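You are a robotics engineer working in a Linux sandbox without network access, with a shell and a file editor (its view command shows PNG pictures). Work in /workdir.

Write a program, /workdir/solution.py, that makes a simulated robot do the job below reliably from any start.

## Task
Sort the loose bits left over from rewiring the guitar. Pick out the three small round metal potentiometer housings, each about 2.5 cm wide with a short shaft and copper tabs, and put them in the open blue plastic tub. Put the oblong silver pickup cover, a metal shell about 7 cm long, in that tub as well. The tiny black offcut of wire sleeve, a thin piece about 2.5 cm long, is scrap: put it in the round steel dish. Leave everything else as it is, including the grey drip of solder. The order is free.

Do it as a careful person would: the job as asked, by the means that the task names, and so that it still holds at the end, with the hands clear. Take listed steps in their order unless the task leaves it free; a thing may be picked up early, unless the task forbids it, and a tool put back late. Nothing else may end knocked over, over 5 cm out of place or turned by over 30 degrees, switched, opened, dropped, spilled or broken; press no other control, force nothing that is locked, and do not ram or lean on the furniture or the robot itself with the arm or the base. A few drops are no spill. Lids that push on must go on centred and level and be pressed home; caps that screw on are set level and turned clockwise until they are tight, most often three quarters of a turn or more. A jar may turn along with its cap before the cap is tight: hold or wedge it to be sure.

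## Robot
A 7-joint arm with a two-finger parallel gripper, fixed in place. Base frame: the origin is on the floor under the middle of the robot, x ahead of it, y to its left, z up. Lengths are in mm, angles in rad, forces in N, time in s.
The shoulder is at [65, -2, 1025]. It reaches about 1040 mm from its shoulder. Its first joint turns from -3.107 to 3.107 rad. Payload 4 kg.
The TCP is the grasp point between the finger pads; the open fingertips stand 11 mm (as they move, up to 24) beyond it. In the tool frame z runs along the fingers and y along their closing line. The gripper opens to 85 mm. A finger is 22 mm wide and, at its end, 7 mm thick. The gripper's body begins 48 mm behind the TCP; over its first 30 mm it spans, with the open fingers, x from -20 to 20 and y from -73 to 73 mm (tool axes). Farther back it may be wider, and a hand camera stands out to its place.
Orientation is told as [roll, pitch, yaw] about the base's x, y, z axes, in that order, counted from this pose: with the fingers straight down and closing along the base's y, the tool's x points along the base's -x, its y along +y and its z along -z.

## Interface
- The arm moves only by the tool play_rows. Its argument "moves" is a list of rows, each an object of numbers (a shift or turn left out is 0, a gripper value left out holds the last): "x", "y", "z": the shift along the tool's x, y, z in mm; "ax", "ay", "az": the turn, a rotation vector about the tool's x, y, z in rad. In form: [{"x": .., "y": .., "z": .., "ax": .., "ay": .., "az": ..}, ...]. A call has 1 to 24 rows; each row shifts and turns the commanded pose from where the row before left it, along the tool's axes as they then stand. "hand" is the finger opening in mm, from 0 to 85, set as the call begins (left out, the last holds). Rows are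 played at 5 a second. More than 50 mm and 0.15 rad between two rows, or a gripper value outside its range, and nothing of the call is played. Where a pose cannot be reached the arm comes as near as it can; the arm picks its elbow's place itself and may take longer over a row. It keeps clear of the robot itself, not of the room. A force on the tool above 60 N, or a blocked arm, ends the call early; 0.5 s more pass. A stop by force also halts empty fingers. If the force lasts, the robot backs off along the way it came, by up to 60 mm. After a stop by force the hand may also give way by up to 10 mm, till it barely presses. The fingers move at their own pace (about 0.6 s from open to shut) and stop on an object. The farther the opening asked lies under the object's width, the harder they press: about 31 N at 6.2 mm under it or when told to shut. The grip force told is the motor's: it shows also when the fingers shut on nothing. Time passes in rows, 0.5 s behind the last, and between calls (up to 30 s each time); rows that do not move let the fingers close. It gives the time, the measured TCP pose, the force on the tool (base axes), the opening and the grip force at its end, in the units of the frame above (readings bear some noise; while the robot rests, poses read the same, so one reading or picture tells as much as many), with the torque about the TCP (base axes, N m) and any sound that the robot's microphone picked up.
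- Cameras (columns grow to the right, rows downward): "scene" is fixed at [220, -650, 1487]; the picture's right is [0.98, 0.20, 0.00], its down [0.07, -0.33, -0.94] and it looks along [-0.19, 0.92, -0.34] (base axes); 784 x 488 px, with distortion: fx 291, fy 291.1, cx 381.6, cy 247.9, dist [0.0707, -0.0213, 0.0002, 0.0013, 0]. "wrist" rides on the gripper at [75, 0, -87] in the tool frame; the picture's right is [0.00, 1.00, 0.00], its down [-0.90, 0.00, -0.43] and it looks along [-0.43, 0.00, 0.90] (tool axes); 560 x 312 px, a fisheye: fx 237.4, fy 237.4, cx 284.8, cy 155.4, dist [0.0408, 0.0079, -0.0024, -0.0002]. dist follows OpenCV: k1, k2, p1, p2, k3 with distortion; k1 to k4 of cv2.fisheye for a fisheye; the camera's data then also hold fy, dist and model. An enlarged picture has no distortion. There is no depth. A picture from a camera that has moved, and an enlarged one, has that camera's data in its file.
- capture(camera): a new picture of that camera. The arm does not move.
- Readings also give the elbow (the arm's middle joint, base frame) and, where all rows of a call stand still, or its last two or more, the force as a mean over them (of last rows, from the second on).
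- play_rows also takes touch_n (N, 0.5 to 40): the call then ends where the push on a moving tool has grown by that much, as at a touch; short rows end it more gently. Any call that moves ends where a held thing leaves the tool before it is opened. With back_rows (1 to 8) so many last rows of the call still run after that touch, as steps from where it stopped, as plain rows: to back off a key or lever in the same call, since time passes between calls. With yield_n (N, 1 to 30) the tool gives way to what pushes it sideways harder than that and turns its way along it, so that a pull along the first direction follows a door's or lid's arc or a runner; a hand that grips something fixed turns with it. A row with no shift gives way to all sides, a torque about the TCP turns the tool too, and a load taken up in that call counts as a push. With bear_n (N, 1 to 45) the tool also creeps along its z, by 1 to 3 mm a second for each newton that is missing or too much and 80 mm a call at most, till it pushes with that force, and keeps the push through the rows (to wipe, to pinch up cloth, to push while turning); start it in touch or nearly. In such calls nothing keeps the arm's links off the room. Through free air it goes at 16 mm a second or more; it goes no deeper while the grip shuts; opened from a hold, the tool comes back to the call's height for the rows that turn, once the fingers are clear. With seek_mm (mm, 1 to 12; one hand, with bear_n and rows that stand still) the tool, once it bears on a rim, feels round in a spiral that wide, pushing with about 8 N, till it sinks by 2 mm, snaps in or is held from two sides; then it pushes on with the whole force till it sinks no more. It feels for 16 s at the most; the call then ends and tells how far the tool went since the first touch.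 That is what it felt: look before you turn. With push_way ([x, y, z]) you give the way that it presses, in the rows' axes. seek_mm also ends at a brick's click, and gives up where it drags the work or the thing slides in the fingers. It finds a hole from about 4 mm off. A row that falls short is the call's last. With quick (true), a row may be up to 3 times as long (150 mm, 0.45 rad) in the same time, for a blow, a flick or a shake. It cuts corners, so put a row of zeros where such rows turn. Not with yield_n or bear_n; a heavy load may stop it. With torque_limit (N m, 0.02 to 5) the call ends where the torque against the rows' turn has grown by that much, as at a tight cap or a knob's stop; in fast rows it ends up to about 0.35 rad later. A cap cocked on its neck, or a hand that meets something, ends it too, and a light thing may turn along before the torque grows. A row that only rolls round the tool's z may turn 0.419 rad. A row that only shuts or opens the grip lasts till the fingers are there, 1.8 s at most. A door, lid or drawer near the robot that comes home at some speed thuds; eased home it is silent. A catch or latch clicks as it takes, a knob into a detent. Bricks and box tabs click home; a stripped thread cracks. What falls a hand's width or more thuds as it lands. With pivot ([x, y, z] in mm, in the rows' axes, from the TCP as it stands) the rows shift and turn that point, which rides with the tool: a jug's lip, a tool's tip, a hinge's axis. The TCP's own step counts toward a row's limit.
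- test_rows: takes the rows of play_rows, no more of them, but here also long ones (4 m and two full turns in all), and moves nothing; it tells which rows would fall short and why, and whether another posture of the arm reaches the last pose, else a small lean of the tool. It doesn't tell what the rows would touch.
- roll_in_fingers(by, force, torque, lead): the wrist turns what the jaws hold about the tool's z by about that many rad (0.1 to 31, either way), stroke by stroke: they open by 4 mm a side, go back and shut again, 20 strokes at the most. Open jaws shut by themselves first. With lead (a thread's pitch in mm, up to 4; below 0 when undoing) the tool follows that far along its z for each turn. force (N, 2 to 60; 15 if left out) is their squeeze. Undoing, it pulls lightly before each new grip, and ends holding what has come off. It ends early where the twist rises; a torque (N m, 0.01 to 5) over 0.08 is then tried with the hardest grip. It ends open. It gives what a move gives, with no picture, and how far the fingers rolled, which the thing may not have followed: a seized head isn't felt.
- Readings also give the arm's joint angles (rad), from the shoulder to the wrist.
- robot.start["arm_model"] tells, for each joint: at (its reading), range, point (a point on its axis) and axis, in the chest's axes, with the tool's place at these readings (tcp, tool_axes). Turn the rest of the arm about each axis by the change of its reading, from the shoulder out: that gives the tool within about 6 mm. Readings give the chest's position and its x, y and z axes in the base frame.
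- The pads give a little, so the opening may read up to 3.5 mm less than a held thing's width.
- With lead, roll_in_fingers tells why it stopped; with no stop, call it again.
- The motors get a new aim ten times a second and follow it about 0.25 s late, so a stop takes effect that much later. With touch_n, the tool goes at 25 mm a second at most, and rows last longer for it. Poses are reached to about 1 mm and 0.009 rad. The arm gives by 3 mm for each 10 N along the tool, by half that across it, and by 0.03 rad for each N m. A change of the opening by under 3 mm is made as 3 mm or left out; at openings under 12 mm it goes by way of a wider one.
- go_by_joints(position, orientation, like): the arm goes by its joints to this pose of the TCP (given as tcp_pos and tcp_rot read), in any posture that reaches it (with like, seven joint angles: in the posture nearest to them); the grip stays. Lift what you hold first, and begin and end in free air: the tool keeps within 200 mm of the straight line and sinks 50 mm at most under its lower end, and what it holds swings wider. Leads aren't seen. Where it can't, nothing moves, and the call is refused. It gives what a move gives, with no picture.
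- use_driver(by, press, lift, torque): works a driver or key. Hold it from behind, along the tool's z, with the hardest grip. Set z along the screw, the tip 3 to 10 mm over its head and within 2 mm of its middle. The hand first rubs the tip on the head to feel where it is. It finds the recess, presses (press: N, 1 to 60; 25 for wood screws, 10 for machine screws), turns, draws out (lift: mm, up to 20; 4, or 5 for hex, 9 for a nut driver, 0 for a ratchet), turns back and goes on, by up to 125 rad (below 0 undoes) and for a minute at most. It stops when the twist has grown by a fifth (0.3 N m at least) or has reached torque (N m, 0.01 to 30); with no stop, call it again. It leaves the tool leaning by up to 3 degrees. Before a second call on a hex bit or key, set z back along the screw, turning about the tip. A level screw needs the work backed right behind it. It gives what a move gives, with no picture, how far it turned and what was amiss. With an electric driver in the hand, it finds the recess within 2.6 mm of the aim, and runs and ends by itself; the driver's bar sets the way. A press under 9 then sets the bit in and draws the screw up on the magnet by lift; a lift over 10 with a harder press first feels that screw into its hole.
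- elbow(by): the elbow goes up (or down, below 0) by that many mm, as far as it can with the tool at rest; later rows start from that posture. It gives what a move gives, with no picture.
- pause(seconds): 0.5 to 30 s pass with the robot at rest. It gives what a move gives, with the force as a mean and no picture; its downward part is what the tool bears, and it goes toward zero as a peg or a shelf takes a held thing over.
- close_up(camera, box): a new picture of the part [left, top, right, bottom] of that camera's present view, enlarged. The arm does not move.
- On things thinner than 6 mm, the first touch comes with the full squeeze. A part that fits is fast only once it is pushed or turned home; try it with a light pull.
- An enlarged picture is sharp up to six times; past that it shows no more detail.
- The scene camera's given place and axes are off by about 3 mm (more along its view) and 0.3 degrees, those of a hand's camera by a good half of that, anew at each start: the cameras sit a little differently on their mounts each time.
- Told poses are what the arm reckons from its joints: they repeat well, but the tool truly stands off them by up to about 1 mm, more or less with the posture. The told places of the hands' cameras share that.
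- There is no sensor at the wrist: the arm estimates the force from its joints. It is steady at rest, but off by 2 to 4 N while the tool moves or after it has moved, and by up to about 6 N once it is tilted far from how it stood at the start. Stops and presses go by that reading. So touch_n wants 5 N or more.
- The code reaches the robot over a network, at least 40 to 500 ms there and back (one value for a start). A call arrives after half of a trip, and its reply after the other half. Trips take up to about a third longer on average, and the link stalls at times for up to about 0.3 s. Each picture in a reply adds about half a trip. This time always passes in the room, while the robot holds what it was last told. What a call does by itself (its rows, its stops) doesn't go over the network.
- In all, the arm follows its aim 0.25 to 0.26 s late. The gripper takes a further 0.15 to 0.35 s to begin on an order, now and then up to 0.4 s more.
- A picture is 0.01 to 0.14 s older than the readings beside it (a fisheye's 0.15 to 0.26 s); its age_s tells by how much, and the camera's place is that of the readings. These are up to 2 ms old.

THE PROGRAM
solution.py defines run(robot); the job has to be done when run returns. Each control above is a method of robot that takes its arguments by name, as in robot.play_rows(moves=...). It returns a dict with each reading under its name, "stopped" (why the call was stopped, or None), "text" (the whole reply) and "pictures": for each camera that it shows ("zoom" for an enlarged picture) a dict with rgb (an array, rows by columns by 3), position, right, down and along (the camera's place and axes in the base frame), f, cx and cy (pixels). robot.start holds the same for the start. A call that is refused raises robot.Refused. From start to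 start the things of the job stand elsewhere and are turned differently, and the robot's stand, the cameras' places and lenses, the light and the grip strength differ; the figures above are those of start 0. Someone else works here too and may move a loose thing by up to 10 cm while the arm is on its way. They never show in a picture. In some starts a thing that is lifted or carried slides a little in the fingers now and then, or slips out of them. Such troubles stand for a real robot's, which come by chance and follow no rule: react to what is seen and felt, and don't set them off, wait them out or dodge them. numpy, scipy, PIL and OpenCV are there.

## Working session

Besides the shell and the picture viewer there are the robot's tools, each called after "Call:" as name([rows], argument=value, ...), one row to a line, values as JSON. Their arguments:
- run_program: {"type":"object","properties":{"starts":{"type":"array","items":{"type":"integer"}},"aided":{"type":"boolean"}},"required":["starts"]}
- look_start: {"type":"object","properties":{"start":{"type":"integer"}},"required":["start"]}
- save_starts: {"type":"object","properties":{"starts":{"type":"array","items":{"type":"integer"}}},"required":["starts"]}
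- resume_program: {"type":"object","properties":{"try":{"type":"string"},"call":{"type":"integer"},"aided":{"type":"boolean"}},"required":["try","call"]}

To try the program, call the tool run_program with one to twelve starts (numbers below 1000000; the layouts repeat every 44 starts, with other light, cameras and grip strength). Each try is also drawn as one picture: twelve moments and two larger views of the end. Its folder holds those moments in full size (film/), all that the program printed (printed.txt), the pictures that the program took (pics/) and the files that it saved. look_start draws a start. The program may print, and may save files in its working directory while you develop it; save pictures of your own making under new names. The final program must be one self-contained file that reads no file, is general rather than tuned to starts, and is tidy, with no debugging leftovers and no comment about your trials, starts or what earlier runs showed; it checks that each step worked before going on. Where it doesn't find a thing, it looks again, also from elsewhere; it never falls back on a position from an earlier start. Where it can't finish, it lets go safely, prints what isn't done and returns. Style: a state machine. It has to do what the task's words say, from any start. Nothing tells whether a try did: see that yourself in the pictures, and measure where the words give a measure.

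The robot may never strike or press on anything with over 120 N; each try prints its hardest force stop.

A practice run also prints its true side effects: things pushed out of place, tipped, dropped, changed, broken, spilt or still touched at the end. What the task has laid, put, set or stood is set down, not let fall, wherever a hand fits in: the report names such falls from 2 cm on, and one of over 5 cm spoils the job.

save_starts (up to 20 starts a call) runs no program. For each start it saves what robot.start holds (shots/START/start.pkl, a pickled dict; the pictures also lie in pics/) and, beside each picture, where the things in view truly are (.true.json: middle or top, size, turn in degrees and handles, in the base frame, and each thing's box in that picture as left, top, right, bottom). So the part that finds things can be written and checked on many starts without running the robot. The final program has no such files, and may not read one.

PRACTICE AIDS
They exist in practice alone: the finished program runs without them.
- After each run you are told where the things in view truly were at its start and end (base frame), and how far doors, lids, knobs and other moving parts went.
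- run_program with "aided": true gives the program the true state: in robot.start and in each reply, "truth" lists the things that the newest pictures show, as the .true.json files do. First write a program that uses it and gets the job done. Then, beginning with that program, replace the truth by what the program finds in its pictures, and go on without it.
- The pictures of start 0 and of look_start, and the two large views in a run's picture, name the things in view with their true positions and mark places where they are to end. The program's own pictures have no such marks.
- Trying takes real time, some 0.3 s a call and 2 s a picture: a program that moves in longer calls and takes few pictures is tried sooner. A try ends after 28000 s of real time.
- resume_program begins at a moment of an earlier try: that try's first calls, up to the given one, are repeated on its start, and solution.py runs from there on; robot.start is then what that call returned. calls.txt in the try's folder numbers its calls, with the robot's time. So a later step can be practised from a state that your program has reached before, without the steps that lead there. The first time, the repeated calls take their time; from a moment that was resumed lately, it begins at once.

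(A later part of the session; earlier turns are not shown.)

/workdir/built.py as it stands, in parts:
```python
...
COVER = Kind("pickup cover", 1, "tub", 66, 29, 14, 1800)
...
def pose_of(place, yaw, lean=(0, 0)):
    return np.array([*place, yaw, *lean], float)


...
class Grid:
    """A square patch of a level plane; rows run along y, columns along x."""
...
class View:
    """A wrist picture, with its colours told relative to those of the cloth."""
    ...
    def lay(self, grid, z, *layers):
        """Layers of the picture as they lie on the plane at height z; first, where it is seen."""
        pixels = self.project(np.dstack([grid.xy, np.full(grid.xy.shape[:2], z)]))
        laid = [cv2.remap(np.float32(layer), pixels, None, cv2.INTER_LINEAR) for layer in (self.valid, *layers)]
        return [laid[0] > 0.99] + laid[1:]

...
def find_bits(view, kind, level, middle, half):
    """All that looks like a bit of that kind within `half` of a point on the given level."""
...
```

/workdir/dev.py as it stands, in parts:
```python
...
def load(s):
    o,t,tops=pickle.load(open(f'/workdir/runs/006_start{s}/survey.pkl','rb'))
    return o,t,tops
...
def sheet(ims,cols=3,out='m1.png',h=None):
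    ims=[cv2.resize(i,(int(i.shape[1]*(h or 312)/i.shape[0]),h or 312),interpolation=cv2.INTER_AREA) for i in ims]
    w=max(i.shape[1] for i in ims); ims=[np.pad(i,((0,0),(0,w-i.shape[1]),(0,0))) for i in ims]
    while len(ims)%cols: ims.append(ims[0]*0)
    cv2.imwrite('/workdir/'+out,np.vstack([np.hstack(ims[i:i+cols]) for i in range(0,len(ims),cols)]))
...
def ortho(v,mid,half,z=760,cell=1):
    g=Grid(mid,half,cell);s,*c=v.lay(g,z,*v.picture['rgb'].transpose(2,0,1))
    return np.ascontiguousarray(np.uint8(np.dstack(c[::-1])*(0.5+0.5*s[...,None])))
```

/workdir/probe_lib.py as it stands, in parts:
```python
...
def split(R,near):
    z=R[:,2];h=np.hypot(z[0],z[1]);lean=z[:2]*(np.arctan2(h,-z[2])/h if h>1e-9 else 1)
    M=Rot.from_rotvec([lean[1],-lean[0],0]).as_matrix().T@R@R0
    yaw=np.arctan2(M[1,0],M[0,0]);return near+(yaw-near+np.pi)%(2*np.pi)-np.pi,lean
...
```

Call:
run_program(starts=[210151,380438,93984,478577,434564,869639,845178,4960,859389,487278,95276,613219])

```text
start 210151: the program ran to its end; ended at 405 s after 238 calls; force stops 0; side effects: none; picture: runs/034_start210151/film.png
truly, at the start (base frame, mm): spare pot middle [697.0, 321.0, 770.0], turned 86.0 degrees; parts tub middle [330.0, 570.0, 782.0], turned -90.0 degrees; spare pot middle [458.0, 299.0, 770.0], turned -105.0 degrees; spare pot middle [647.0, 255.0, 770.0], turned 52.0 degrees; pickup cover middle [738.0, 225.0, 767.0], turned 105.0 degrees; steel parts dish middle [350.0, 300.0, 781.0], turned 180.0 degrees; dry tip sponge middle [464.0, 61.0, 811.0], turned 169.0 degrees; extension socket middle [368.0, 115.0, 783.0], turned -10.0 degrees; soldering iron plug middle [360.0, 70.0, 783.0], turned -10.0 degrees; soldering iron middle [447.0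, -28.0, 835.0], turned -11.0 degrees; soldering stand middle [449.0, -14.0, 804.0], turned 169.0 degrees; soldering iron cord middle [497.0, -2.0, 767.0]; marker pen cap middle [284.0, -31.0, 767.0], turned -172.0 degrees; angled jack plug middle [443.0, 426.0, 766.0], turned 85.0 degrees; marker pen middle [290.0, -77.0, 766.0], turned -172.0 degrees; drill chuck middle [768.0, 367.0, 958.0], turned to 0.0 degrees (shut 0.0, open 360.0)
truly, at the end (base frame, mm): spare pot middle [314.0, 601.0, 774.0], turned -107.0 degrees; parts tub middle [330.0, 568.0, 782.0], turned -90.0 degrees; spare pot middle [330.0, 568.0, 774.0], turned -177.0 degrees; spare pot middle [350.0, 603.0, 774.0], turned 93.0 degrees; pickup cover middle [328.0, 539.0, 771.0], turned -179.0 degrees; sleeve offcut middle [353.0, 304.0, 776.0], turned 150.0 degrees; steel parts dish middle [350.0, 300.0, 781.0], turned 180.0 degrees; dry tip sponge middle [464.0, 61.0, 811.0], turned 169.0 degrees; soldering iron middle [447.0, -28.0, 835.0], turned -11.0 degrees; extension socket middle [368.0, 115.0, 783.0], turned -10.0 degrees; soldering iron plug middle [360.0, 70.0, 783.0], turned -10.0 degrees; soldering stand middle [449.0, -14.0, 804.0], turned 169.0 degrees; soldering iron cord middle [497.0, -2.0, 767.0]; marker pen cap middle [284.0, -31.0, 767.0], turned -172.0 degrees; marker pen middle [290.0, -77.0, 766.0], turned -172.0 degrees; drill chuck middle [768.0, 367.0, 958.0], turned to 0.0 degrees (shut 0.0, open 360.0)
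truly, parts that move: drill chuck turns from 0 (shut) to 360 (open) degrees: 0 at the start, 0 to 0 on the way, 0 at the end; drill clutch ring turns from 0 (shut) to 180 (open) degrees: 0 at the start, 0 to 0 on the way, 0 at the end; drill trigger slides from 0 (shut) to 7 (open) mm: -0 at the start, -0 to -0 on the way, -0 at the end; drill battery release latch turns from 0 (shut) to 12 (open) degrees: -0 at the start, -0 to -0 on the way, -0 at the end; drill direction switch slides from -4 (shut) to 4 (open) mm: -4 at the start, -4 to -4 on the way, -4 at the end; sixth string tuning peg turns from 0 (shut) to 360 (open) degrees: 0 at the start, 0 to 0 on the way, 0 at the end; fifth string tuning peg turns from 0 (shut) to 360 (open) degrees: 0 at the start, 0 to 0 on the way, 0 at the end; fourth string tuning peg turns from 0 (shut) to 360 (open) degrees: 0 at the start, 0 to 0 on the way, 0 at the end
Done: the pots and the cover are in the tub, the offcut is in the dish.

start 380438: the program ran to its end; ended at 429 s after 247 calls; force stops 0; side effects: none; picture: runs/034_start380438/film.png
truly, at the start (base frame, mm): spare pot middle [659.0, 123.0, 770.0], turned 54.0 degrees; parts tub middle [330.0, 570.0, 782.0], turned -90.0 degrees; spare pot middle [641.0, 288.0, 770.0], turned 72.0 degrees; spare pot middle [699.0, 260.0, 770.0], turned -101.0 degrees; pickup cover middle [782.0, 245.0, 767.0], turned -67.0 degrees; steel parts dish middle [350.0, 300.0, 781.0], turned 180.0 degrees; angled jack plug middle [443.0, 426.0, 766.0], turned 85.0 degrees; drill chuck middle [768.0, 367.0, 958.0], turned to 0.0 degrees (shut 0.0, open 360.0); small pick bag middle [503.0, 528.0, 769.0], turned 175.0 degrees; drill clutch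 ring middle [768.0, 399.0, 958.0], turned to 0.0 degrees (shut 0.0, open 180.0); extension socket middle [368.0, 115.0, 783.0], turned -10.0 degrees; dry tip sponge middle [464.0, 61.0, 811.0], turned 169.0 degrees; guitar lead middle [547.0, 533.0, 764.0]; drill trigger middle [767.0, 433.0, 911.0], slid to -0.0 (shut 0.0, open 7.0); soldering iron plug middle [360.0, 70.0, 783.0], turned -10.0 degrees; cordless drill middle [767.0, 457.0, 889.0], turned 1.0 degrees
truly, at the end (base frame, mm): spare pot middle [329.0, 578.0, 774.0], turned -12.0 degrees; parts tub middle [330.0, 570.0, 782.0], turned -90.0 degrees; spare pot middle [314.0, 608.0, 774.0], turned -109.0 degrees; spare pot middle [348.0, 603.0, 774.0], turned -107.0 degrees; pickup cover middle [335.0, 541.0, 771.0], turned 0.0 degrees; sleeve offcut middle [352.0, 309.0, 776.0], turned 90.0 degrees; steel parts dish middle [350.0, 300.0, 781.0], turned 180.0 degrees; dry tip sponge middle [464.0, 61.0, 811.0], turned 169.0 degrees; soldering iron switch middle [442.0, -53.0, 846.0], slid to 0.0 (shut 0.0, open 8.0); soldering iron middle [447.0, -28.0, 835.0], turned -11.0 degrees; extension socket middle [368.0, 115.0, 783.0], turned -10.0 degrees; soldering iron plug middle [360.0, 70.0, 783.0], turned -10.0 degrees; soldering stand middle [449.0, -14.0, 804.0], turned 169.0 degrees; soldering iron cord middle [497.0, -2.0, 767.0]; marker pen cap middle [284.0, -31.0, 767.0], turned -172.0 degrees; marker pen middle [290.0, -77.0, 766.0], turned -172.0 degrees
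truly, parts that move: drill chuck turns from 0 (shut) to 360 (open) degrees: 0 at the start, 0 to 0 on the way, 0 at the end; drill clutch ring turns from 0 (shut) to 180 (open) degrees: 0 at the start, 0 to 0 on the way, 0 at the end; drill trigger slides from 0 (shut) to 7 (open) mm: -0 at the start, -0 to -0 on the way, -0 at the end; soldering iron switch slides from 0 (shut) to 8 (open) mm: 0 at the start, 0 to 0 on the way, 0 at the end; drill battery release latch turns from 0 (shut) to 12 (open) degrees: -0 at the start, -0 to -0 on the way, -0 at the end; sixth string tuning peg turns from 0 (shut) to 360 (open) degrees: 0 at the start, 0 to 0 on the way, 0 at the end; drill direction switch slides from -4 (shut) to 4 (open) mm: -4 at the start, -4 to -4 on the way, -4 at the end; fifth string tuning peg turns from 0 (shut) to 360 (open) degrees: 0 at the start, 0 to 0 on the way, 0 at the end
Done: the pots and the cover are in the tub, the offcut is in the dish.

start 93984: the program ran to its end; ended at 449 s after 243 calls; force stops 0; side effects: none; picture: runs/034_start93984/film.png
truly, at the start (base frame, mm): spare pot middle [731.0, 254.0, 770.0], turned -8.0 degrees; parts tub middle [380.0, 520.0, 782.0], turned -90.0 degrees; spare pot middle [687.0, 198.0, 770.0], turned 111.0 degrees; spare pot middle [647.0, 270.0, 770.0], turned -25.0 degrees; pickup cover middle [790.0, 205.0, 767.0], turned 52.0 degrees; steel parts dish middle [400.0, 250.0, 781.0], turned 180.0 degrees; soldering iron middle [497.0, -78.0, 835.0], turned -11.0 degrees; dry tip sponge middle [514.0, 12.0, 811.0], turned 169.0 degrees; soldering stand middle [499.0, -64.0, 804.0], turned 169.0 degrees; soldering iron plug middle [410.0, 21.0, 783.0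], turned -10.0 degrees; marker pen cap middle [334.0, -81.0, 767.0], turned -172.0 degrees; marker pen middle [340.0, -127.0, 766.0], turned -172.0 degrees; extension socket middle [418.0, 65.0, 783.0], turned -10.0 degrees; soldering iron cord middle [547.0, -52.0, 767.0]; wiring jig middle [690.0, -260.0, 777.0], turned -180.0 degrees
truly, at the end (base frame, mm): spare pot middle [399.0, 553.0, 774.0], turned -88.0 degrees; parts tub middle [380.0, 520.0, 782.0], turned -90.0 degrees; spare pot middle [365.0, 554.0, 774.0], turned -103.0 degrees; spare pot middle [381.0, 524.0, 774.0], turned -4.0 degrees; pickup cover middle [383.0, 490.0, 771.0], turned 0.0 degrees; sleeve offcut middle [397.0, 243.0, 776.0], turned 59.0 degrees; steel parts dish middle [400.0, 250.0, 781.0], turned 180.0 degrees; dry tip sponge middle [514.0, 12.0, 811.0], turned 169.0 degrees; extension socket middle [418.0, 65.0, 783.0], turned -10.0 degrees; soldering iron plug middle [410.0, 21.0, 783.0], turned -10.0 degrees; soldering iron middle [497.0, -78.0, 835.0], turned -11.0 degrees; soldering stand middle [499.0, -64.0, 804.0], turned 169.0 degrees; soldering iron cord middle [547.0, -52.0, 767.0]; marker pen cap middle [334.0, -81.0, 767.0], turned -172.0 degrees; marker pen middle [340.0, -127.0, 766.0], turned -172.0 degrees; angled jack plug middle [493.0, 376.0, 766.0], turned 85.0 degrees
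truly, parts that move: drill chuck turns from 0 (shut) to 360 (open) degrees: 0 at the start, 0 to 0 on the way, 0 at the end; soldering iron switch slides from 0 (shut) to 8 (open) mm: 0 at the start, 0 to 0 on the way, 0 at the end; drill clutch ring turns from 0 (shut) to 180 (open) degrees: 0 at the start, 0 to 0 on the way, 0 at the end; drill trigger slides from 0 (shut) to 7 (open) mm: -0 at the start, -0 to -0 on the way, -0 at the end; drill battery release latch turns from 0 (shut) to 12 (open) degrees: -0 at the start, -0 to -0 on the way, -0 at the end; sixth string tuning peg turns from 0 (shut) to 360 (open) degrees: 0 at the start, 0 to 0 on the way, 0 at the end; fifth string tuning peg turns from 0 (shut) to 360 (open) degrees: 0 at the start, 0 to 0 on the way, 0 at the end; fourth string tuning peg turns from 0 (shut) to 360 (open) degrees: 0 at the start, 0 to 0 on the way, 0 at the end
Done: the pots and the cover are in the tub, the offcut is in the dish.

start 478577: the program ran to its end; ended at 389 s after 250 calls; force stops 0; side effects: none; picture: runs/034_start478577/film.png
truly, at the start (base frame, mm): spare pot middle [706.0, 366.0, 770.0], turned 44.0 degrees; parts tub middle [330.0, 620.0, 782.0], turned -90.0 degrees; spare pot middle [457.0, 298.0, 770.0], turned 15.0 degrees; spare pot middle [769.0, 313.0, 770.0], turned 21.0 degrees; pickup cover middle [686.0, 216.0, 767.0], turned 70.0 degrees; steel parts dish middle [350.0, 350.0, 781.0], turned 180.0 degrees; extension lead middle [195.0, 355.0, 1494.0]; extension socket middle [368.0, 165.0, 783.0], turned -10.0 degrees; soldering iron plug middle [360.0, 120.0, 783.0], turned -10.0 degrees; dry tip sponge middle [464.0, 111.0, 811.0], turned 169.0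 degrees
truly, at the end (base frame, mm): spare pot middle [326.0, 618.0, 774.0], turned 154.0 degrees; parts tub middle [330.0, 620.0, 782.0], turned -90.0 degrees; spare pot middle [351.0, 654.0, 774.0], turned 92.0 degrees; spare pot middle [319.0, 649.0, 774.0], turned 99.0 degrees; pickup cover middle [332.0, 590.0, 771.0], turned 0.0 degrees; sleeve offcut middle [336.0, 366.0, 776.0], turned -45.0 degrees; steel parts dish middle [350.0, 350.0, 781.0], turned 180.0 degrees; soldering iron switch middle [442.0, -3.0, 846.0], slid to 0.0 (shut 0.0, open 8.0); soldering iron middle [447.0, 22.0, 835.0], turned -11.0 degrees; dry tip sponge middle [464.0, 111.0, 811.0], turned 169.0 degrees; soldering stand middle [449.0, 36.0, 804.0], turned 169.0 degrees; soldering iron plug middle [360.0, 120.0, 783.0], turned -10.0 degrees; extension socket middle [368.0, 165.0, 783.0], turned -10.0 degrees; soldering iron cord middle [497.0, 48.0, 767.0]; marker pen cap middle [284.0, 19.0, 767.0], turned -172.0 degrees; marker pen middle [290.0, -27.0, 766.0], turned -172.0 degrees
truly, parts that move: soldering iron switch slides from 0 (shut) to 8 (open) mm: 0 at the start, 0 to 0 on the way, 0 at the end; drill chuck turns from 0 (shut) to 360 (open) degrees: 0 at the start, 0 to 0 on the way, 0 at the end; drill clutch ring turns from 0 (shut) to 180 (open) degrees: 0 at the start, 0 to 0 on the way, 0 at the end; drill trigger slides from 0 (shut) to 7 (open) mm: -0 at the start, -0 to -0 on the way, -0 at the end; drill battery release latch turns from 0 (shut) to 12 (open) degrees: -0 at the start, -0 to -0 on the way, -0 at the end; drill direction switch slides from -4 (shut) to 4 (open) mm: -4 at the start, -4 to -4 on the way, -4 at the end; sixth string tuning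 peg turns from 0 (shut) to 360 (open) degrees: 0 at the start, 0 to 0 on the way, 0 at the end; fifth string tuning peg turns from 0 (shut) to 360 (open) degrees: 0 at the start, 0 to 0 on the way, 0 at the end
Done: the pots and the cover are in the tub, the offcut is in the dish.

start 434564: the simulator could not run this start; take another

start 869639: the program ran to its end; ended at 668 s after 356 calls; force stops 0; side effects: none; picture: runs/034_start869639/film.png
truly, at the start (base frame, mm): spare pot middle [549.0, 271.0, 770.0], turned -97.0 degrees; parts tub middle [380.0, 520.0, 782.0], turned -90.0 degrees; spare pot middle [702.0, 167.0, 770.0], turned 109.0 degrees; spare pot middle [701.0, 260.0, 770.0], turned 166.0 degrees; pickup cover middle [787.0, 160.0, 767.0], turned -74.0 degrees; steel parts dish middle [400.0, 250.0, 781.0], turned 180.0 degrees; extension lead middle [217.0, 276.0, 1498.0]; fourth string tuning peg middle [337.0, 671.0, 810.0], turned to 0.0 degrees (shut 0.0, open 360.0); angled jack plug middle [493.0, 376.0, 766.0], turned 85.0 degrees; fifth string tuning peg middle [377.0, 671.0, 808.0], turned to 0.0 degrees (shut 0.0, open 360.0)
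truly, at the end (base frame, mm): spare pot middle [362.0, 488.0, 774.0], turned -89.0 degrees; parts tub middle [380.0, 520.0, 782.0], turned -90.0 degrees; spare pot middle [359.0, 554.0, 774.0], turned 84.0 degrees; spare pot middle [400.0, 489.0, 774.0], turned 90.0 degrees; pickup cover middle [390.0, 530.0, 771.0], turned 60.0 degrees; sleeve offcut middle [399.0, 258.0, 776.0], turned 105.0 degrees; steel parts dish middle [400.0, 250.0, 781.0], turned 180.0 degrees; dry tip sponge middle [514.0, 11.0, 811.0], turned 169.0 degrees; extension socket middle [417.0, 65.0, 783.0], turned -10.0 degrees; soldering iron plug middle [410.0, 20.0, 783.0], turned -10.0 degrees; soldering iron middle [496.0, -78.0, 835.0], turned -11.0 degrees; soldering stand middle [499.0, -64.0, 804.0], turned 169.0 degrees; soldering iron cord middle [547.0, -52.0, 767.0]; marker pen cap middle [334.0, -81.0, 767.0], turned -172.0 degrees; angled jack plug middle [493.0, 376.0, 766.0], turned 85.0 degrees; drill chuck middle [818.0, 316.0, 958.0], turned to 0.0 degrees (shut 0.0, open 360.0)
truly, parts that move: fourth string tuning peg turns from 0 (shut) to 360 (open) degrees: 0 at the start, 0 to 0 on the way, 0 at the end; fifth string tuning peg turns from 0 (shut) to 360 (open) degrees: 0 at the start, 0 to 0 on the way, 0 at the end; drill chuck turns from 0 (shut) to 360 (open) degrees: 0 at the start, 0 to 0 on the way, 0 at the end; soldering iron switch slides from 0 (shut) to 8 (open) mm: 0 at the start, 0 to 0 on the way, 0 at the end; drill clutch ring turns from 0 (shut) to 180 (open) degrees: 0 at the start, 0 to 0 on the way, 0 at the end; drill trigger slides from 0 (shut) to 7 (open) mm: -0 at the start, -0 to -0 on the way, -0 at the end; drill battery release latch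 turns from 0 (shut) to 12 (open) degrees: -0 at the start, -0 to -0 on the way, -0 at the end; tuner power key slides from 0 (shut) to 2 (open) mm: -0 at the start, -0 to -0 on the way, -0 at the end
Done: the pots and the cover are in the tub, the offcut is in the dish.

start 845178: the program ran to its end; ended at 413 s after 248 calls; force stops 0; side effects: none; picture: runs/034_start845178/film.png
truly, at the start (base frame, mm): spare pot middle [545.0, 240.0, 770.0], turned 16.0 degrees; parts tub middle [380.0, 570.0, 782.0], turned -90.0 degrees; spare pot middle [503.0, 300.0, 770.0], turned 89.0 degrees; spare pot middle [803.0, 266.0, 770.0], turned 39.0 degrees; pickup cover middle [621.0, 252.0, 767.0], turned 163.0 degrees; steel parts dish middle [400.0, 300.0, 781.0], turned 180.0 degrees; soldering iron middle [497.0, -28.0, 835.0], turned -11.0 degrees; soldering stand middle [499.0, -14.0, 804.0], turned 169.0 degrees; dry tip sponge middle [514.0, 61.0, 811.0], turned 169.0 degrees; marker pen middle [340.0, -77.0, 766.0], turned -172.0 degrees; soldering iron cord middle [547.0, -2.0, 767.0]; marker pen cap middle [334.0, -31.0, 767.0], turned -172.0 degrees; soldering iron plug middle [410.0, 70.0, 783.0], turned -10.0 degrees; extension socket middle [418.0, 115.0, 783.0], turned -10.0 degrees; wiring jig middle [690.0, -210.0, 777.0], turned 180.0 degrees; solder reel middle [593.0, -348.0, 773.0], turned 180.0 degrees
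truly, at the end (base frame, mm): spare pot middle [381.0, 575.0, 774.0], turned -15.0 degrees; parts tub middle [380.0, 569.0, 782.0], turned -90.0 degrees; spare pot middle [357.0, 602.0, 774.0], turned 90.0 degrees; spare pot middle [403.0, 606.0, 774.0], turned 145.0 degrees; pickup cover middle [381.0, 541.0, 771.0], turned 180.0 degrees; sleeve offcut middle [382.0, 321.0, 776.0], turned -45.0 degrees; steel parts dish middle [400.0, 300.0, 781.0], turned 180.0 degrees; dry tip sponge middle [514.0, 61.0, 811.0], turned 169.0 degrees; soldering iron middle [497.0, -28.0, 835.0], turned -11.0 degrees; extension socket middle [418.0, 115.0, 783.0], turned -10.0 degrees; soldering iron plug middle [410.0, 70.0, 783.0], turned -10.0 degrees; soldering stand middle [499.0, -14.0, 804.0], turned 169.0 degrees; soldering iron cord middle [547.0, -2.0, 767.0]; marker pen cap middle [334.0, -31.0, 767.0], turned -172.0 degrees; marker pen middle [340.0, -77.0, 766.0], turned -172.0 degrees; angled jack plug middle [493.0, 426.0, 766.0], turned 85.0 degrees
truly, parts that move: drill chuck turns from 0 (shut) to 360 (open) degrees: 0 at the start, 0 to 0 on the way, 0 at the end; soldering iron switch slides from 0 (shut) to 8 (open) mm: 0 at the start, 0 to 0 on the way, 0 at the end; drill clutch ring turns from 0 (shut) to 180 (open) degrees: 0 at the start, 0 to 0 on the way, 0 at the end; drill trigger slides from 0 (shut) to 7 (open) mm: -0 at the start, -0 to -0 on the way, -0 at the end; drill battery release latch turns from 0 (shut) to 12 (open) degrees: -0 at the start, -0 to -0 on the way, -0 at the end; sixth string tuning peg turns from 0 (shut) to 360 (open) degrees: 0 at the start, 0 to 0 on the way, 0 at the end; fifth string tuning peg turns from 0 (shut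) to 360 (open) degrees: 0 at the start, 0 to 0 on the way, 0 at the end; drill direction switch slides from -4 (shut) to 4 (open) mm: -4 at the start, -4 to -4 on the way, -4 at the end
Done: the pots and the cover are in the tub, the offcut is in the dish.

start 4960: the program ran to its end; ended at 385 s after 256 calls; force stops 0; side effects: none; picture: runs/034_start4960/film.png
truly, at the start (base frame, mm): spare pot middle [547.0, 248.0, 770.0], turned -63.0 degrees; parts tub middle [330.0, 520.0, 782.0], turned -90.0 degrees; spare pot middle [636.0, 218.0, 770.0], turned 140.0 degrees; spare pot middle [656.0, 106.0, 770.0], turned -98.0 degrees; pickup cover middle [711.0, 185.0, 767.0], turned 132.0 degrees; steel parts dish middle [350.0, 250.0, 781.0], turned 180.0 degrees; angled jack plug middle [443.0, 376.0, 766.0], turned 85.0 degrees; fourth string tuning peg middle [286.0, 671.0, 810.0], turned to 0.0 degrees (shut 0.0, open 360.0); fifth string tuning peg middle [326.0, 671.0, 808.0], turned to 0.0 degrees (shut 0.0, open 360.0); small pick bag middle [503.0, 478.0, 769.0], turned 175.0 degrees; sixth string tuning peg middle [366.0, 672.0, 807.0], turned to 0.0 degrees (shut 0.0, open 360.0); extension lead middle [191.0, 264.0, 1494.0]; guitar lead middle [547.0, 483.0, 764.0]
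truly, at the end (base frame, mm): spare pot middle [331.0, 527.0, 774.0], turned 0.0 degrees; parts tub middle [330.0, 520.0, 782.0], turned -90.0 degrees; spare pot middle [317.0, 555.0, 774.0], turned -130.0 degrees; spare pot middle [353.0, 556.0, 774.0], turned -88.0 degrees; pickup cover middle [330.0, 493.0, 771.0], turned -179.0 degrees; sleeve offcut middle [352.0, 254.0, 776.0], turned -134.0 degrees; steel parts dish middle [350.0, 250.0, 781.0], turned -180.0 degrees; dry tip sponge middle [464.0, 12.0, 811.0], turned 169.0 degrees; extension socket middle [368.0, 65.0, 783.0], turned -10.0 degrees; soldering iron plug middle [360.0, 21.0, 783.0], turned -10.0 degrees; soldering iron middle [447.0, -78.0, 835.0], turned -11.0 degrees; soldering stand middle [449.0, -64.0, 804.0], turned 169.0 degrees; soldering iron cord middle [497.0, -52.0, 767.0]; marker pen cap middle [284.0, -81.0, 767.0], turned -172.0 degrees; angled jack plug middle [443.0, 376.0, 766.0], turned 85.0 degrees; drill chuck middle [768.0, 317.0, 958.0], turned to 0.0 degrees (shut 0.0, open 360.0)
truly, parts that move: fourth string tuning peg turns from 0 (shut) to 360 (open) degrees: 0 at the start, 0 to 0 on the way, 0 at the end; fifth string tuning peg turns from 0 (shut) to 360 (open) degrees: 0 at the start, 0 to 0 on the way, 0 at the end; sixth string tuning peg turns from 0 (shut) to 360 (open) degrees: 0 at the start, 0 to 0 on the way, 0 at the end; drill chuck turns from 0 (shut) to 360 (open) degrees: 0 at the start, 0 to 0 on the way, 0 at the end; drill clutch ring turns from 0 (shut) to 180 (open) degrees: 0 at the start, 0 to 0 on the way, 0 at the end; soldering iron switch slides from 0 (shut) to 8 (open) mm: 0 at the start, 0 to 0 on the way, 0 at the end; drill trigger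 slides from 0 (shut) to 7 (open) mm: -0 at the start, -0 to -0 on the way, -0 at the end; drill battery release latch turns from 0 (shut) to 12 (open) degrees: -0 at the start, -0 to -0 on the way, -0 at the end
Done: the pots and the cover are in the tub, the offcut is in the dish.

start 859389: the simulator could not run this start; take another

start 487278: the simulator could not run this start; take another

start 95276: the program ran to its end; ended at 575 s after 293 calls; force stops 0; side effects: none; picture: runs/034_start95276/film.png
truly, at the start (base frame, mm): spare pot middle [743.0, 210.0, 770.0], turned 104.0 degrees; parts tub middle [330.0, 520.0, 782.0], turned -90.0 degrees; spare pot middle [664.0, 225.0, 770.0], turned 55.0 degrees; spare pot middle [665.0, 170.0, 770.0], turned -56.0 degrees; pickup cover middle [837.0, 179.0, 767.0], turned -2.0 degrees; steel parts dish middle [350.0, 250.0, 781.0], turned 180.0 degrees; angled jack plug middle [443.0, 376.0, 766.0], turned 85.0 degrees; small pick bag middle [503.0, 478.0, 769.0], turned 175.0 degrees; extension socket middle [368.0, 65.0, 783.0], turned -10.0 degrees; guitar lead middle [547.0, 483.0, 764.0]; soldering iron plug middle [360.0, 21.0, 783.0], turned -10.0 degrees; fifth string tuning peg middle [326.0, 671.0, 808.0], turned to 0.0 degrees (shut 0.0, open 360.0); fourth string tuning peg middle [286.0, 671.0, 810.0], turned to 0.0 degrees (shut 0.0, open 360.0); sixth string tuning peg middle [366.0, 672.0, 807.0], turned to 0.0 degrees (shut 0.0, open 360.0); extension lead middle [194.0, 255.0, 1494.0]; dry tip sponge middle [464.0, 12.0, 811.0], turned 169.0 degrees
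truly, at the end (base frame, mm): spare pot middle [324.0, 516.0, 774.0], turned 166.0 degrees; parts tub middle [330.0, 520.0, 782.0], turned -90.0 degrees; spare pot middle [316.0, 550.0, 774.0], turned -125.0 degrees; spare pot middle [352.0, 554.0, 774.0], turned -74.0 degrees; pickup cover middle [332.0, 489.0, 771.0], turned 0.0 degrees; sleeve offcut middle [340.0, 262.0, 776.0], turned -135.0 degrees; steel parts dish middle [350.0, 250.0, 781.0], turned 180.0 degrees; dry tip sponge middle [464.0, 12.0, 811.0], turned 169.0 degrees; extension socket middle [368.0, 65.0, 783.0], turned -10.0 degrees; soldering iron plug middle [360.0, 21.0, 783.0], turned -10.0 degrees; soldering iron middle [447.0, -78.0, 835.0], turned -11.0 degrees; soldering stand middle [449.0, -64.0, 804.0], turned 169.0 degrees; soldering iron cord middle [497.0, -52.0, 767.0]; marker pen cap middle [284.0, -81.0, 767.0], turned -172.0 degrees; angled jack plug middle [443.0, 376.0, 766.0], turned 85.0 degrees; drill chuck middle [768.0, 317.0, 958.0], turned to 0.0 degrees (shut 0.0, open 360.0)
truly, parts that move: fifth string tuning peg turns from 0 (shut) to 360 (open) degrees: 0 at the start, 0 to 0 on the way, 0 at the end; fourth string tuning peg turns from 0 (shut) to 360 (open) degrees: 0 at the start, 0 to 0 on the way, 0 at the end; sixth string tuning peg turns from 0 (shut) to 360 (open) degrees: 0 at the start, 0 to 0 on the way, 0 at the end; drill chuck turns from 0 (shut) to 360 (open) degrees: 0 at the start, 0 to 0 on the way, 0 at the end; drill clutch ring turns from 0 (shut) to 180 (open) degrees: 0 at the start, 0 to 0 on the way, 0 at the end; soldering iron switch slides from 0 (shut) to 8 (open) mm: 0 at the start, 0 to 0 on the way, 0 at the end; drill trigger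 slides from 0 (shut) to 7 (open) mm: -0 at the start, -0 to -0 on the way, -0 at the end; drill battery release latch turns from 0 (shut) to 12 (open) degrees: -0 at the start, -0 to -0 on the way, -0 at the end
Done: the pots and the cover are in the tub, the offcut is in the dish.

start 613219: the program ran to its end; ended at 474 s after 260 calls; force stops 0; side effects: none; picture: runs/034_start613219/film.png
truly, at the start (base frame, mm): spare pot middle [810.0, 321.0, 770.0], turned -173.0 degrees; parts tub middle [380.0, 570.0, 782.0], turned -90.0 degrees; spare pot middle [670.0, 319.0, 770.0], turned -122.0 degrees; spare pot middle [715.0, 206.0, 770.0], turned 153.0 degrees; pickup cover middle [818.0, 249.0, 767.0], turned 97.0 degrees; steel parts dish middle [400.0, 300.0, 781.0], turned 180.0 degrees; angled jack plug middle [493.0, 426.0, 766.0], turned 85.0 degrees; extension lead middle [230.0, 307.0, 1494.0]; extension socket middle [418.0, 115.0, 783.0], turned -10.0 degrees; fourth string tuning peg middle [337.0, 721.0, 810.0], turned to 0.0 degrees (shut 0.0, open 360.0)
truly, at the end (base frame, mm): spare pot middle [381.0, 566.0, 774.0], turned -146.0 degrees; parts tub middle [381.0, 567.0, 782.0], turned -90.0 degrees; spare pot middle [365.0, 601.0, 774.0], turned -92.0 degrees; spare pot middle [398.0, 601.0, 774.0], turned 103.0 degrees; pickup cover middle [381.0, 539.0, 771.0], turned 1.0 degrees; sleeve offcut middle [409.0, 301.0, 776.0], turned -15.0 degrees; steel parts dish middle [400.0, 300.0, 781.0], turned 180.0 degrees; dry tip sponge middle [514.0, 61.0, 811.0], turned 169.0 degrees; soldering iron middle [497.0, -28.0, 835.0], turned -11.0 degrees; extension socket middle [418.0, 115.0, 783.0],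 turned -10.0 degrees; soldering iron plug middle [410.0, 70.0, 783.0], turned -10.0 degrees; soldering stand middle [499.0, -14.0, 804.0], turned 169.0 degrees; soldering iron cord middle [547.0, -2.0, 767.0]; marker pen cap middle [334.0, -31.0, 767.0], turned -172.0 degrees; marker pen middle [340.0, -77.0, 766.0], turned -172.0 degrees; angled jack plug middle [493.0, 426.0, 766.0], turned 85.0 degrees
truly, parts that move: fourth string tuning peg turns from 0 (shut) to 360 (open) degrees: 0 at the start, 0 to 0 on the way, 0 at the end; drill chuck turns from 0 (shut) to 360 (open) degrees: 0 at the start, 0 to 0 on the way, 0 at the end; soldering iron switch slides from 0 (shut) to 8 (open) mm: 0 at the start, 0 to 0 on the way, 0 at the end; drill clutch ring turns from 0 (shut) to 180 (open) degrees: 0 at the start, 0 to 0 on the way, 0 at the end; drill trigger slides from 0 (shut) to 7 (open) mm: -0 at the start, -0 to -0 on the way, -0 at the end; drill battery release latch turns from 0 (shut) to 12 (open) degrees: -0 at the start, -0 to -0 on the way, -0 at the end; sixth string tuning peg turns from 0 (shut) to 360 (open) degrees: 0 at the start, 0 to 0 on the way, 0 at the end; fifth string tuning peg turns from 0 (shut) to 360 (open) degrees: 0 at the start, 0 to 0 on the way, 0 at the end
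Done: the pots and the cover are in the tub, the offcut is in the dish.
```

```bash
cd /workdir && cmp solution.py v034.py && cmp solution.py runs/034_start869639/solution.py && echo same; head -5 runs/034_start869639/calls.txt | cut -c1-200; for d in runs/034_start*; do [ -f $d/calls.txt ] && echo "$d left-tool: $(grep -c 'left the tool' $d/calls.txt) close_ups: $(grep -c close_up $d/calls.txt)"; done; ls runs/034_start869639 runs/034_start869639/pics | head -30
```

```text
same
1 2.1 s play_rows
2 5.4 s play_rows
3 14.3 s go_by_joints
4 16.8 s play_rows
5 19.3 s elbow
runs/034_start210151 left-tool: 0 close_ups: 28
runs/034_start380438 left-tool: 0 close_ups: 28
runs/034_start478577 left-tool: 0 close_ups: 28
runs/034_start4960 left-tool: 0 close_ups: 31
runs/034_start613219 left-tool: 0 close_ups: 31
runs/034_start845178 left-tool: 0 close_ups: 28
runs/034_start869639 left-tool: 0 close_ups: 53
runs/034_start93984 left-tool: 0 close_ups: 28
runs/034_start95276 left-tool: 0 close_ups: 34
runs/034_start869639:
calls.txt
film
film.png
pics
printed.txt
solution.py

runs/034_start869639/pics:
000_scene.json
000_scene.png
000_wrist.json
000_wrist.png
010_wrist.json
010_wrist.png
012_wrist.json
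012_wrist.png
013_zoom.json
013_zoom.png
017_wrist.json
017_wrist.png
019_wrist.json
019_wrist.png
020_zoom.json
020_zoom.png
024_wrist.json
024_wrist.png
026_wrist.json
026_wrist.png
027_zoom.json
```

View /workdir/runs/034_start869639/film.png

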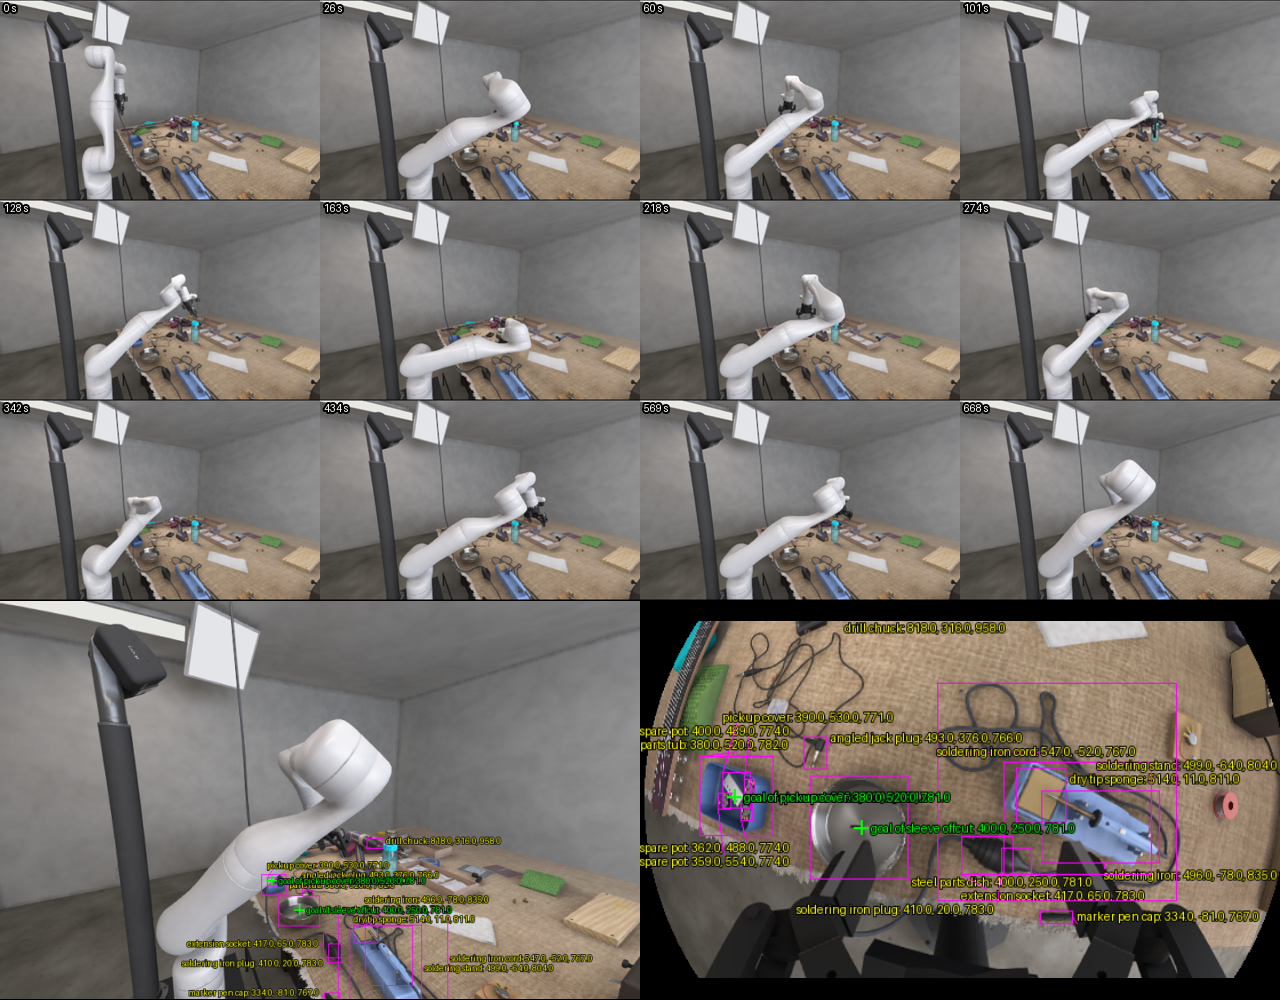

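```bash
cd /workdir && cat > zs.py <<'E'
import sys,glob,cv2,numpy as np
d=sys.argv[1]; a,b=int(sys.argv[2]),int(sys.argv[3]); cols=int(sys.argv[4]); out=sys.argv[5]
fs=sorted(glob.glob(f'runs/{d}/pics/*zoom.png'))[a:b]; ims=[]
s=1600//cols
for f in fs:
    im=cv2.resize(cv2.imread(f),(s,s),interpolation=cv2.INTER_AREA); cv2.putText(im,f.split('/')[-1][:3],(3,16),0,0.55,(0,255,255),2); ims.append(im)
while len(ims)%cols: ims.append(ims[0]*0)
cv2.imwrite(out,np.vstack([np.hstack(ims[i:i+cols]) for i in range(0,len(ims),cols)]))
E
python3 zs.py 034_start869639 0 53 9 m1.png
```

```text
(no output)
```

View /workdir/m1.png

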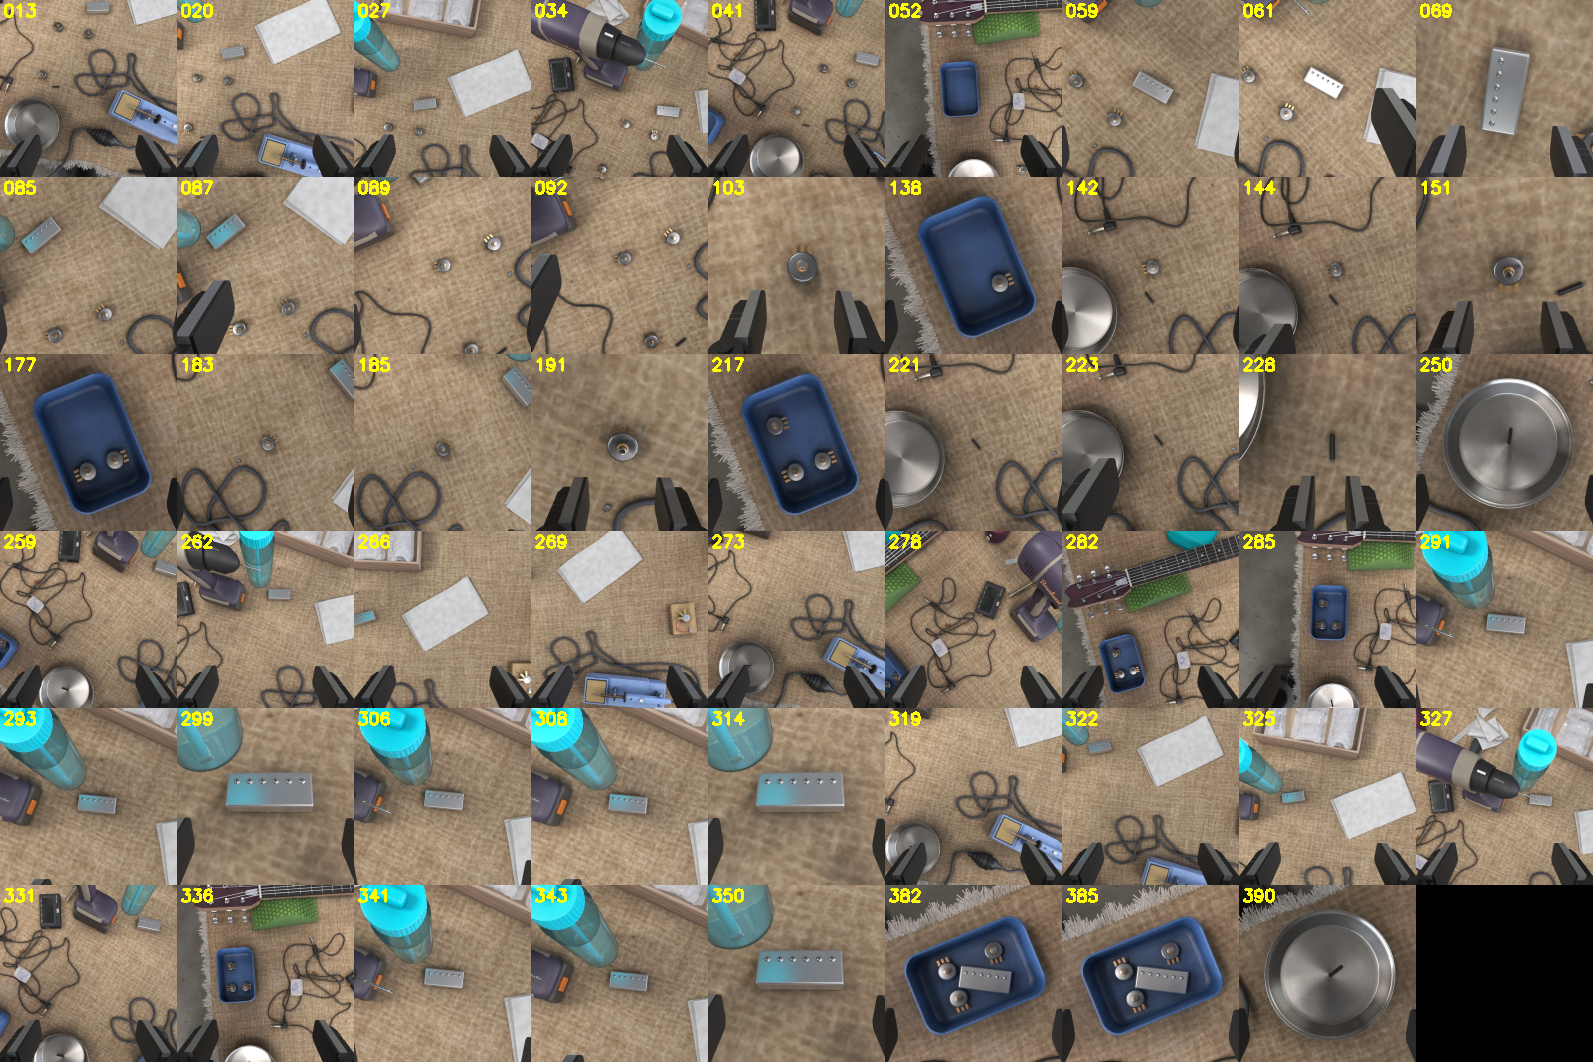

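```bash
cd /workdir && cat runs/034_start869639/pics/299_zoom.json | head -c 600; echo; sed -n 66,86p runs/034_start869639/calls.txt | paste -sd'|'; cat > t21.py <<'E'
from dev import *
import json
def pv(run,n):
    f=f'runs/{run}/pics/{n:03d}_zoom'; p=json.load(open(f+'.json')); p=p.get('camera',p) if isinstance(p.get('camera'),dict) else p
    p['rgb']=cv2.imread(f+'.png')[...,::-1].copy()
    return View(p,pose_of((0,0,3000),0),85)
if __name__=='__main__':
    ims=[]
    for n in (85,87,262,266,291,293,299,306,308,314,322,325,327,331,341,343,350):
        v=pv('034_start869639',n); xy=np.array([845.,240.])
        g=Grid(xy,90,0.5); seen,warm,tint,light=v.lay(g,774,v.warm,v.tint,v.light)
        print(n,[(s.xy.round().tolist(),round(s.misfit,2)) for s in find_bits(v,COVER,760,xy,150)])
        o=ortho(v,xy,90,774,0.5); m=o.copy(); m[(warm<-0.65)&seen]=(0,0,255)
        ims+=[o,m]
    sheet(ims,8,'m1.png',200)
E
python3 t21.py
```

```text
{"position": [803.7, 184.9, 934.8], "right": [0.3131, -0.947, -0.0721], "down": [-0.8728, -0.257, -0.4149], "along": [0.3743, 0.1929, -0.907], "f": 724.7, "cx": 286.4, "cy": 238.4, "age_s": 0.176}
66 126.0 s play_rows|67 127.7 s play_rows|68 128.2 s close_up|69 130.2 s play_rows|70 130.6 s close_up|71 133.8 s play_rows|72 134.1 s close_up|73 136.1 s play_rows|74 136.5 s close_up|75 140.2 s play_rows|76 142.4 s play_rows|77 144.6 s play_rows|78 146.1 s elbow|79 148.3 s play_rows|80 149.9 s elbow|81 152.0 s play_rows|82 153.5 s elbow|83 153.9 s close_up|84 156.7 s play_rows|85 158.4 s play_rows|86 162.7 s play_rows
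85 []
87 []
262 [([867.0, 216.0], np.float64(0.06))]
266 []
291 [([867.0, 217.0], np.float64(0.16))]
293 []
299 []
306 [([867.0, 217.0], np.float64(0.13))]
308 []
314 []
322 [([868.0, 218.0], 0.0)]
325 []
327 [([867.0, 216.0], 0.0)]
331 [([867.0, 215.0], 0.01)]
341 [([867.0, 217.0], np.float64(0.12)), ([905.0, 275.0], np.float64(1.75))]
343 []
350 []
```

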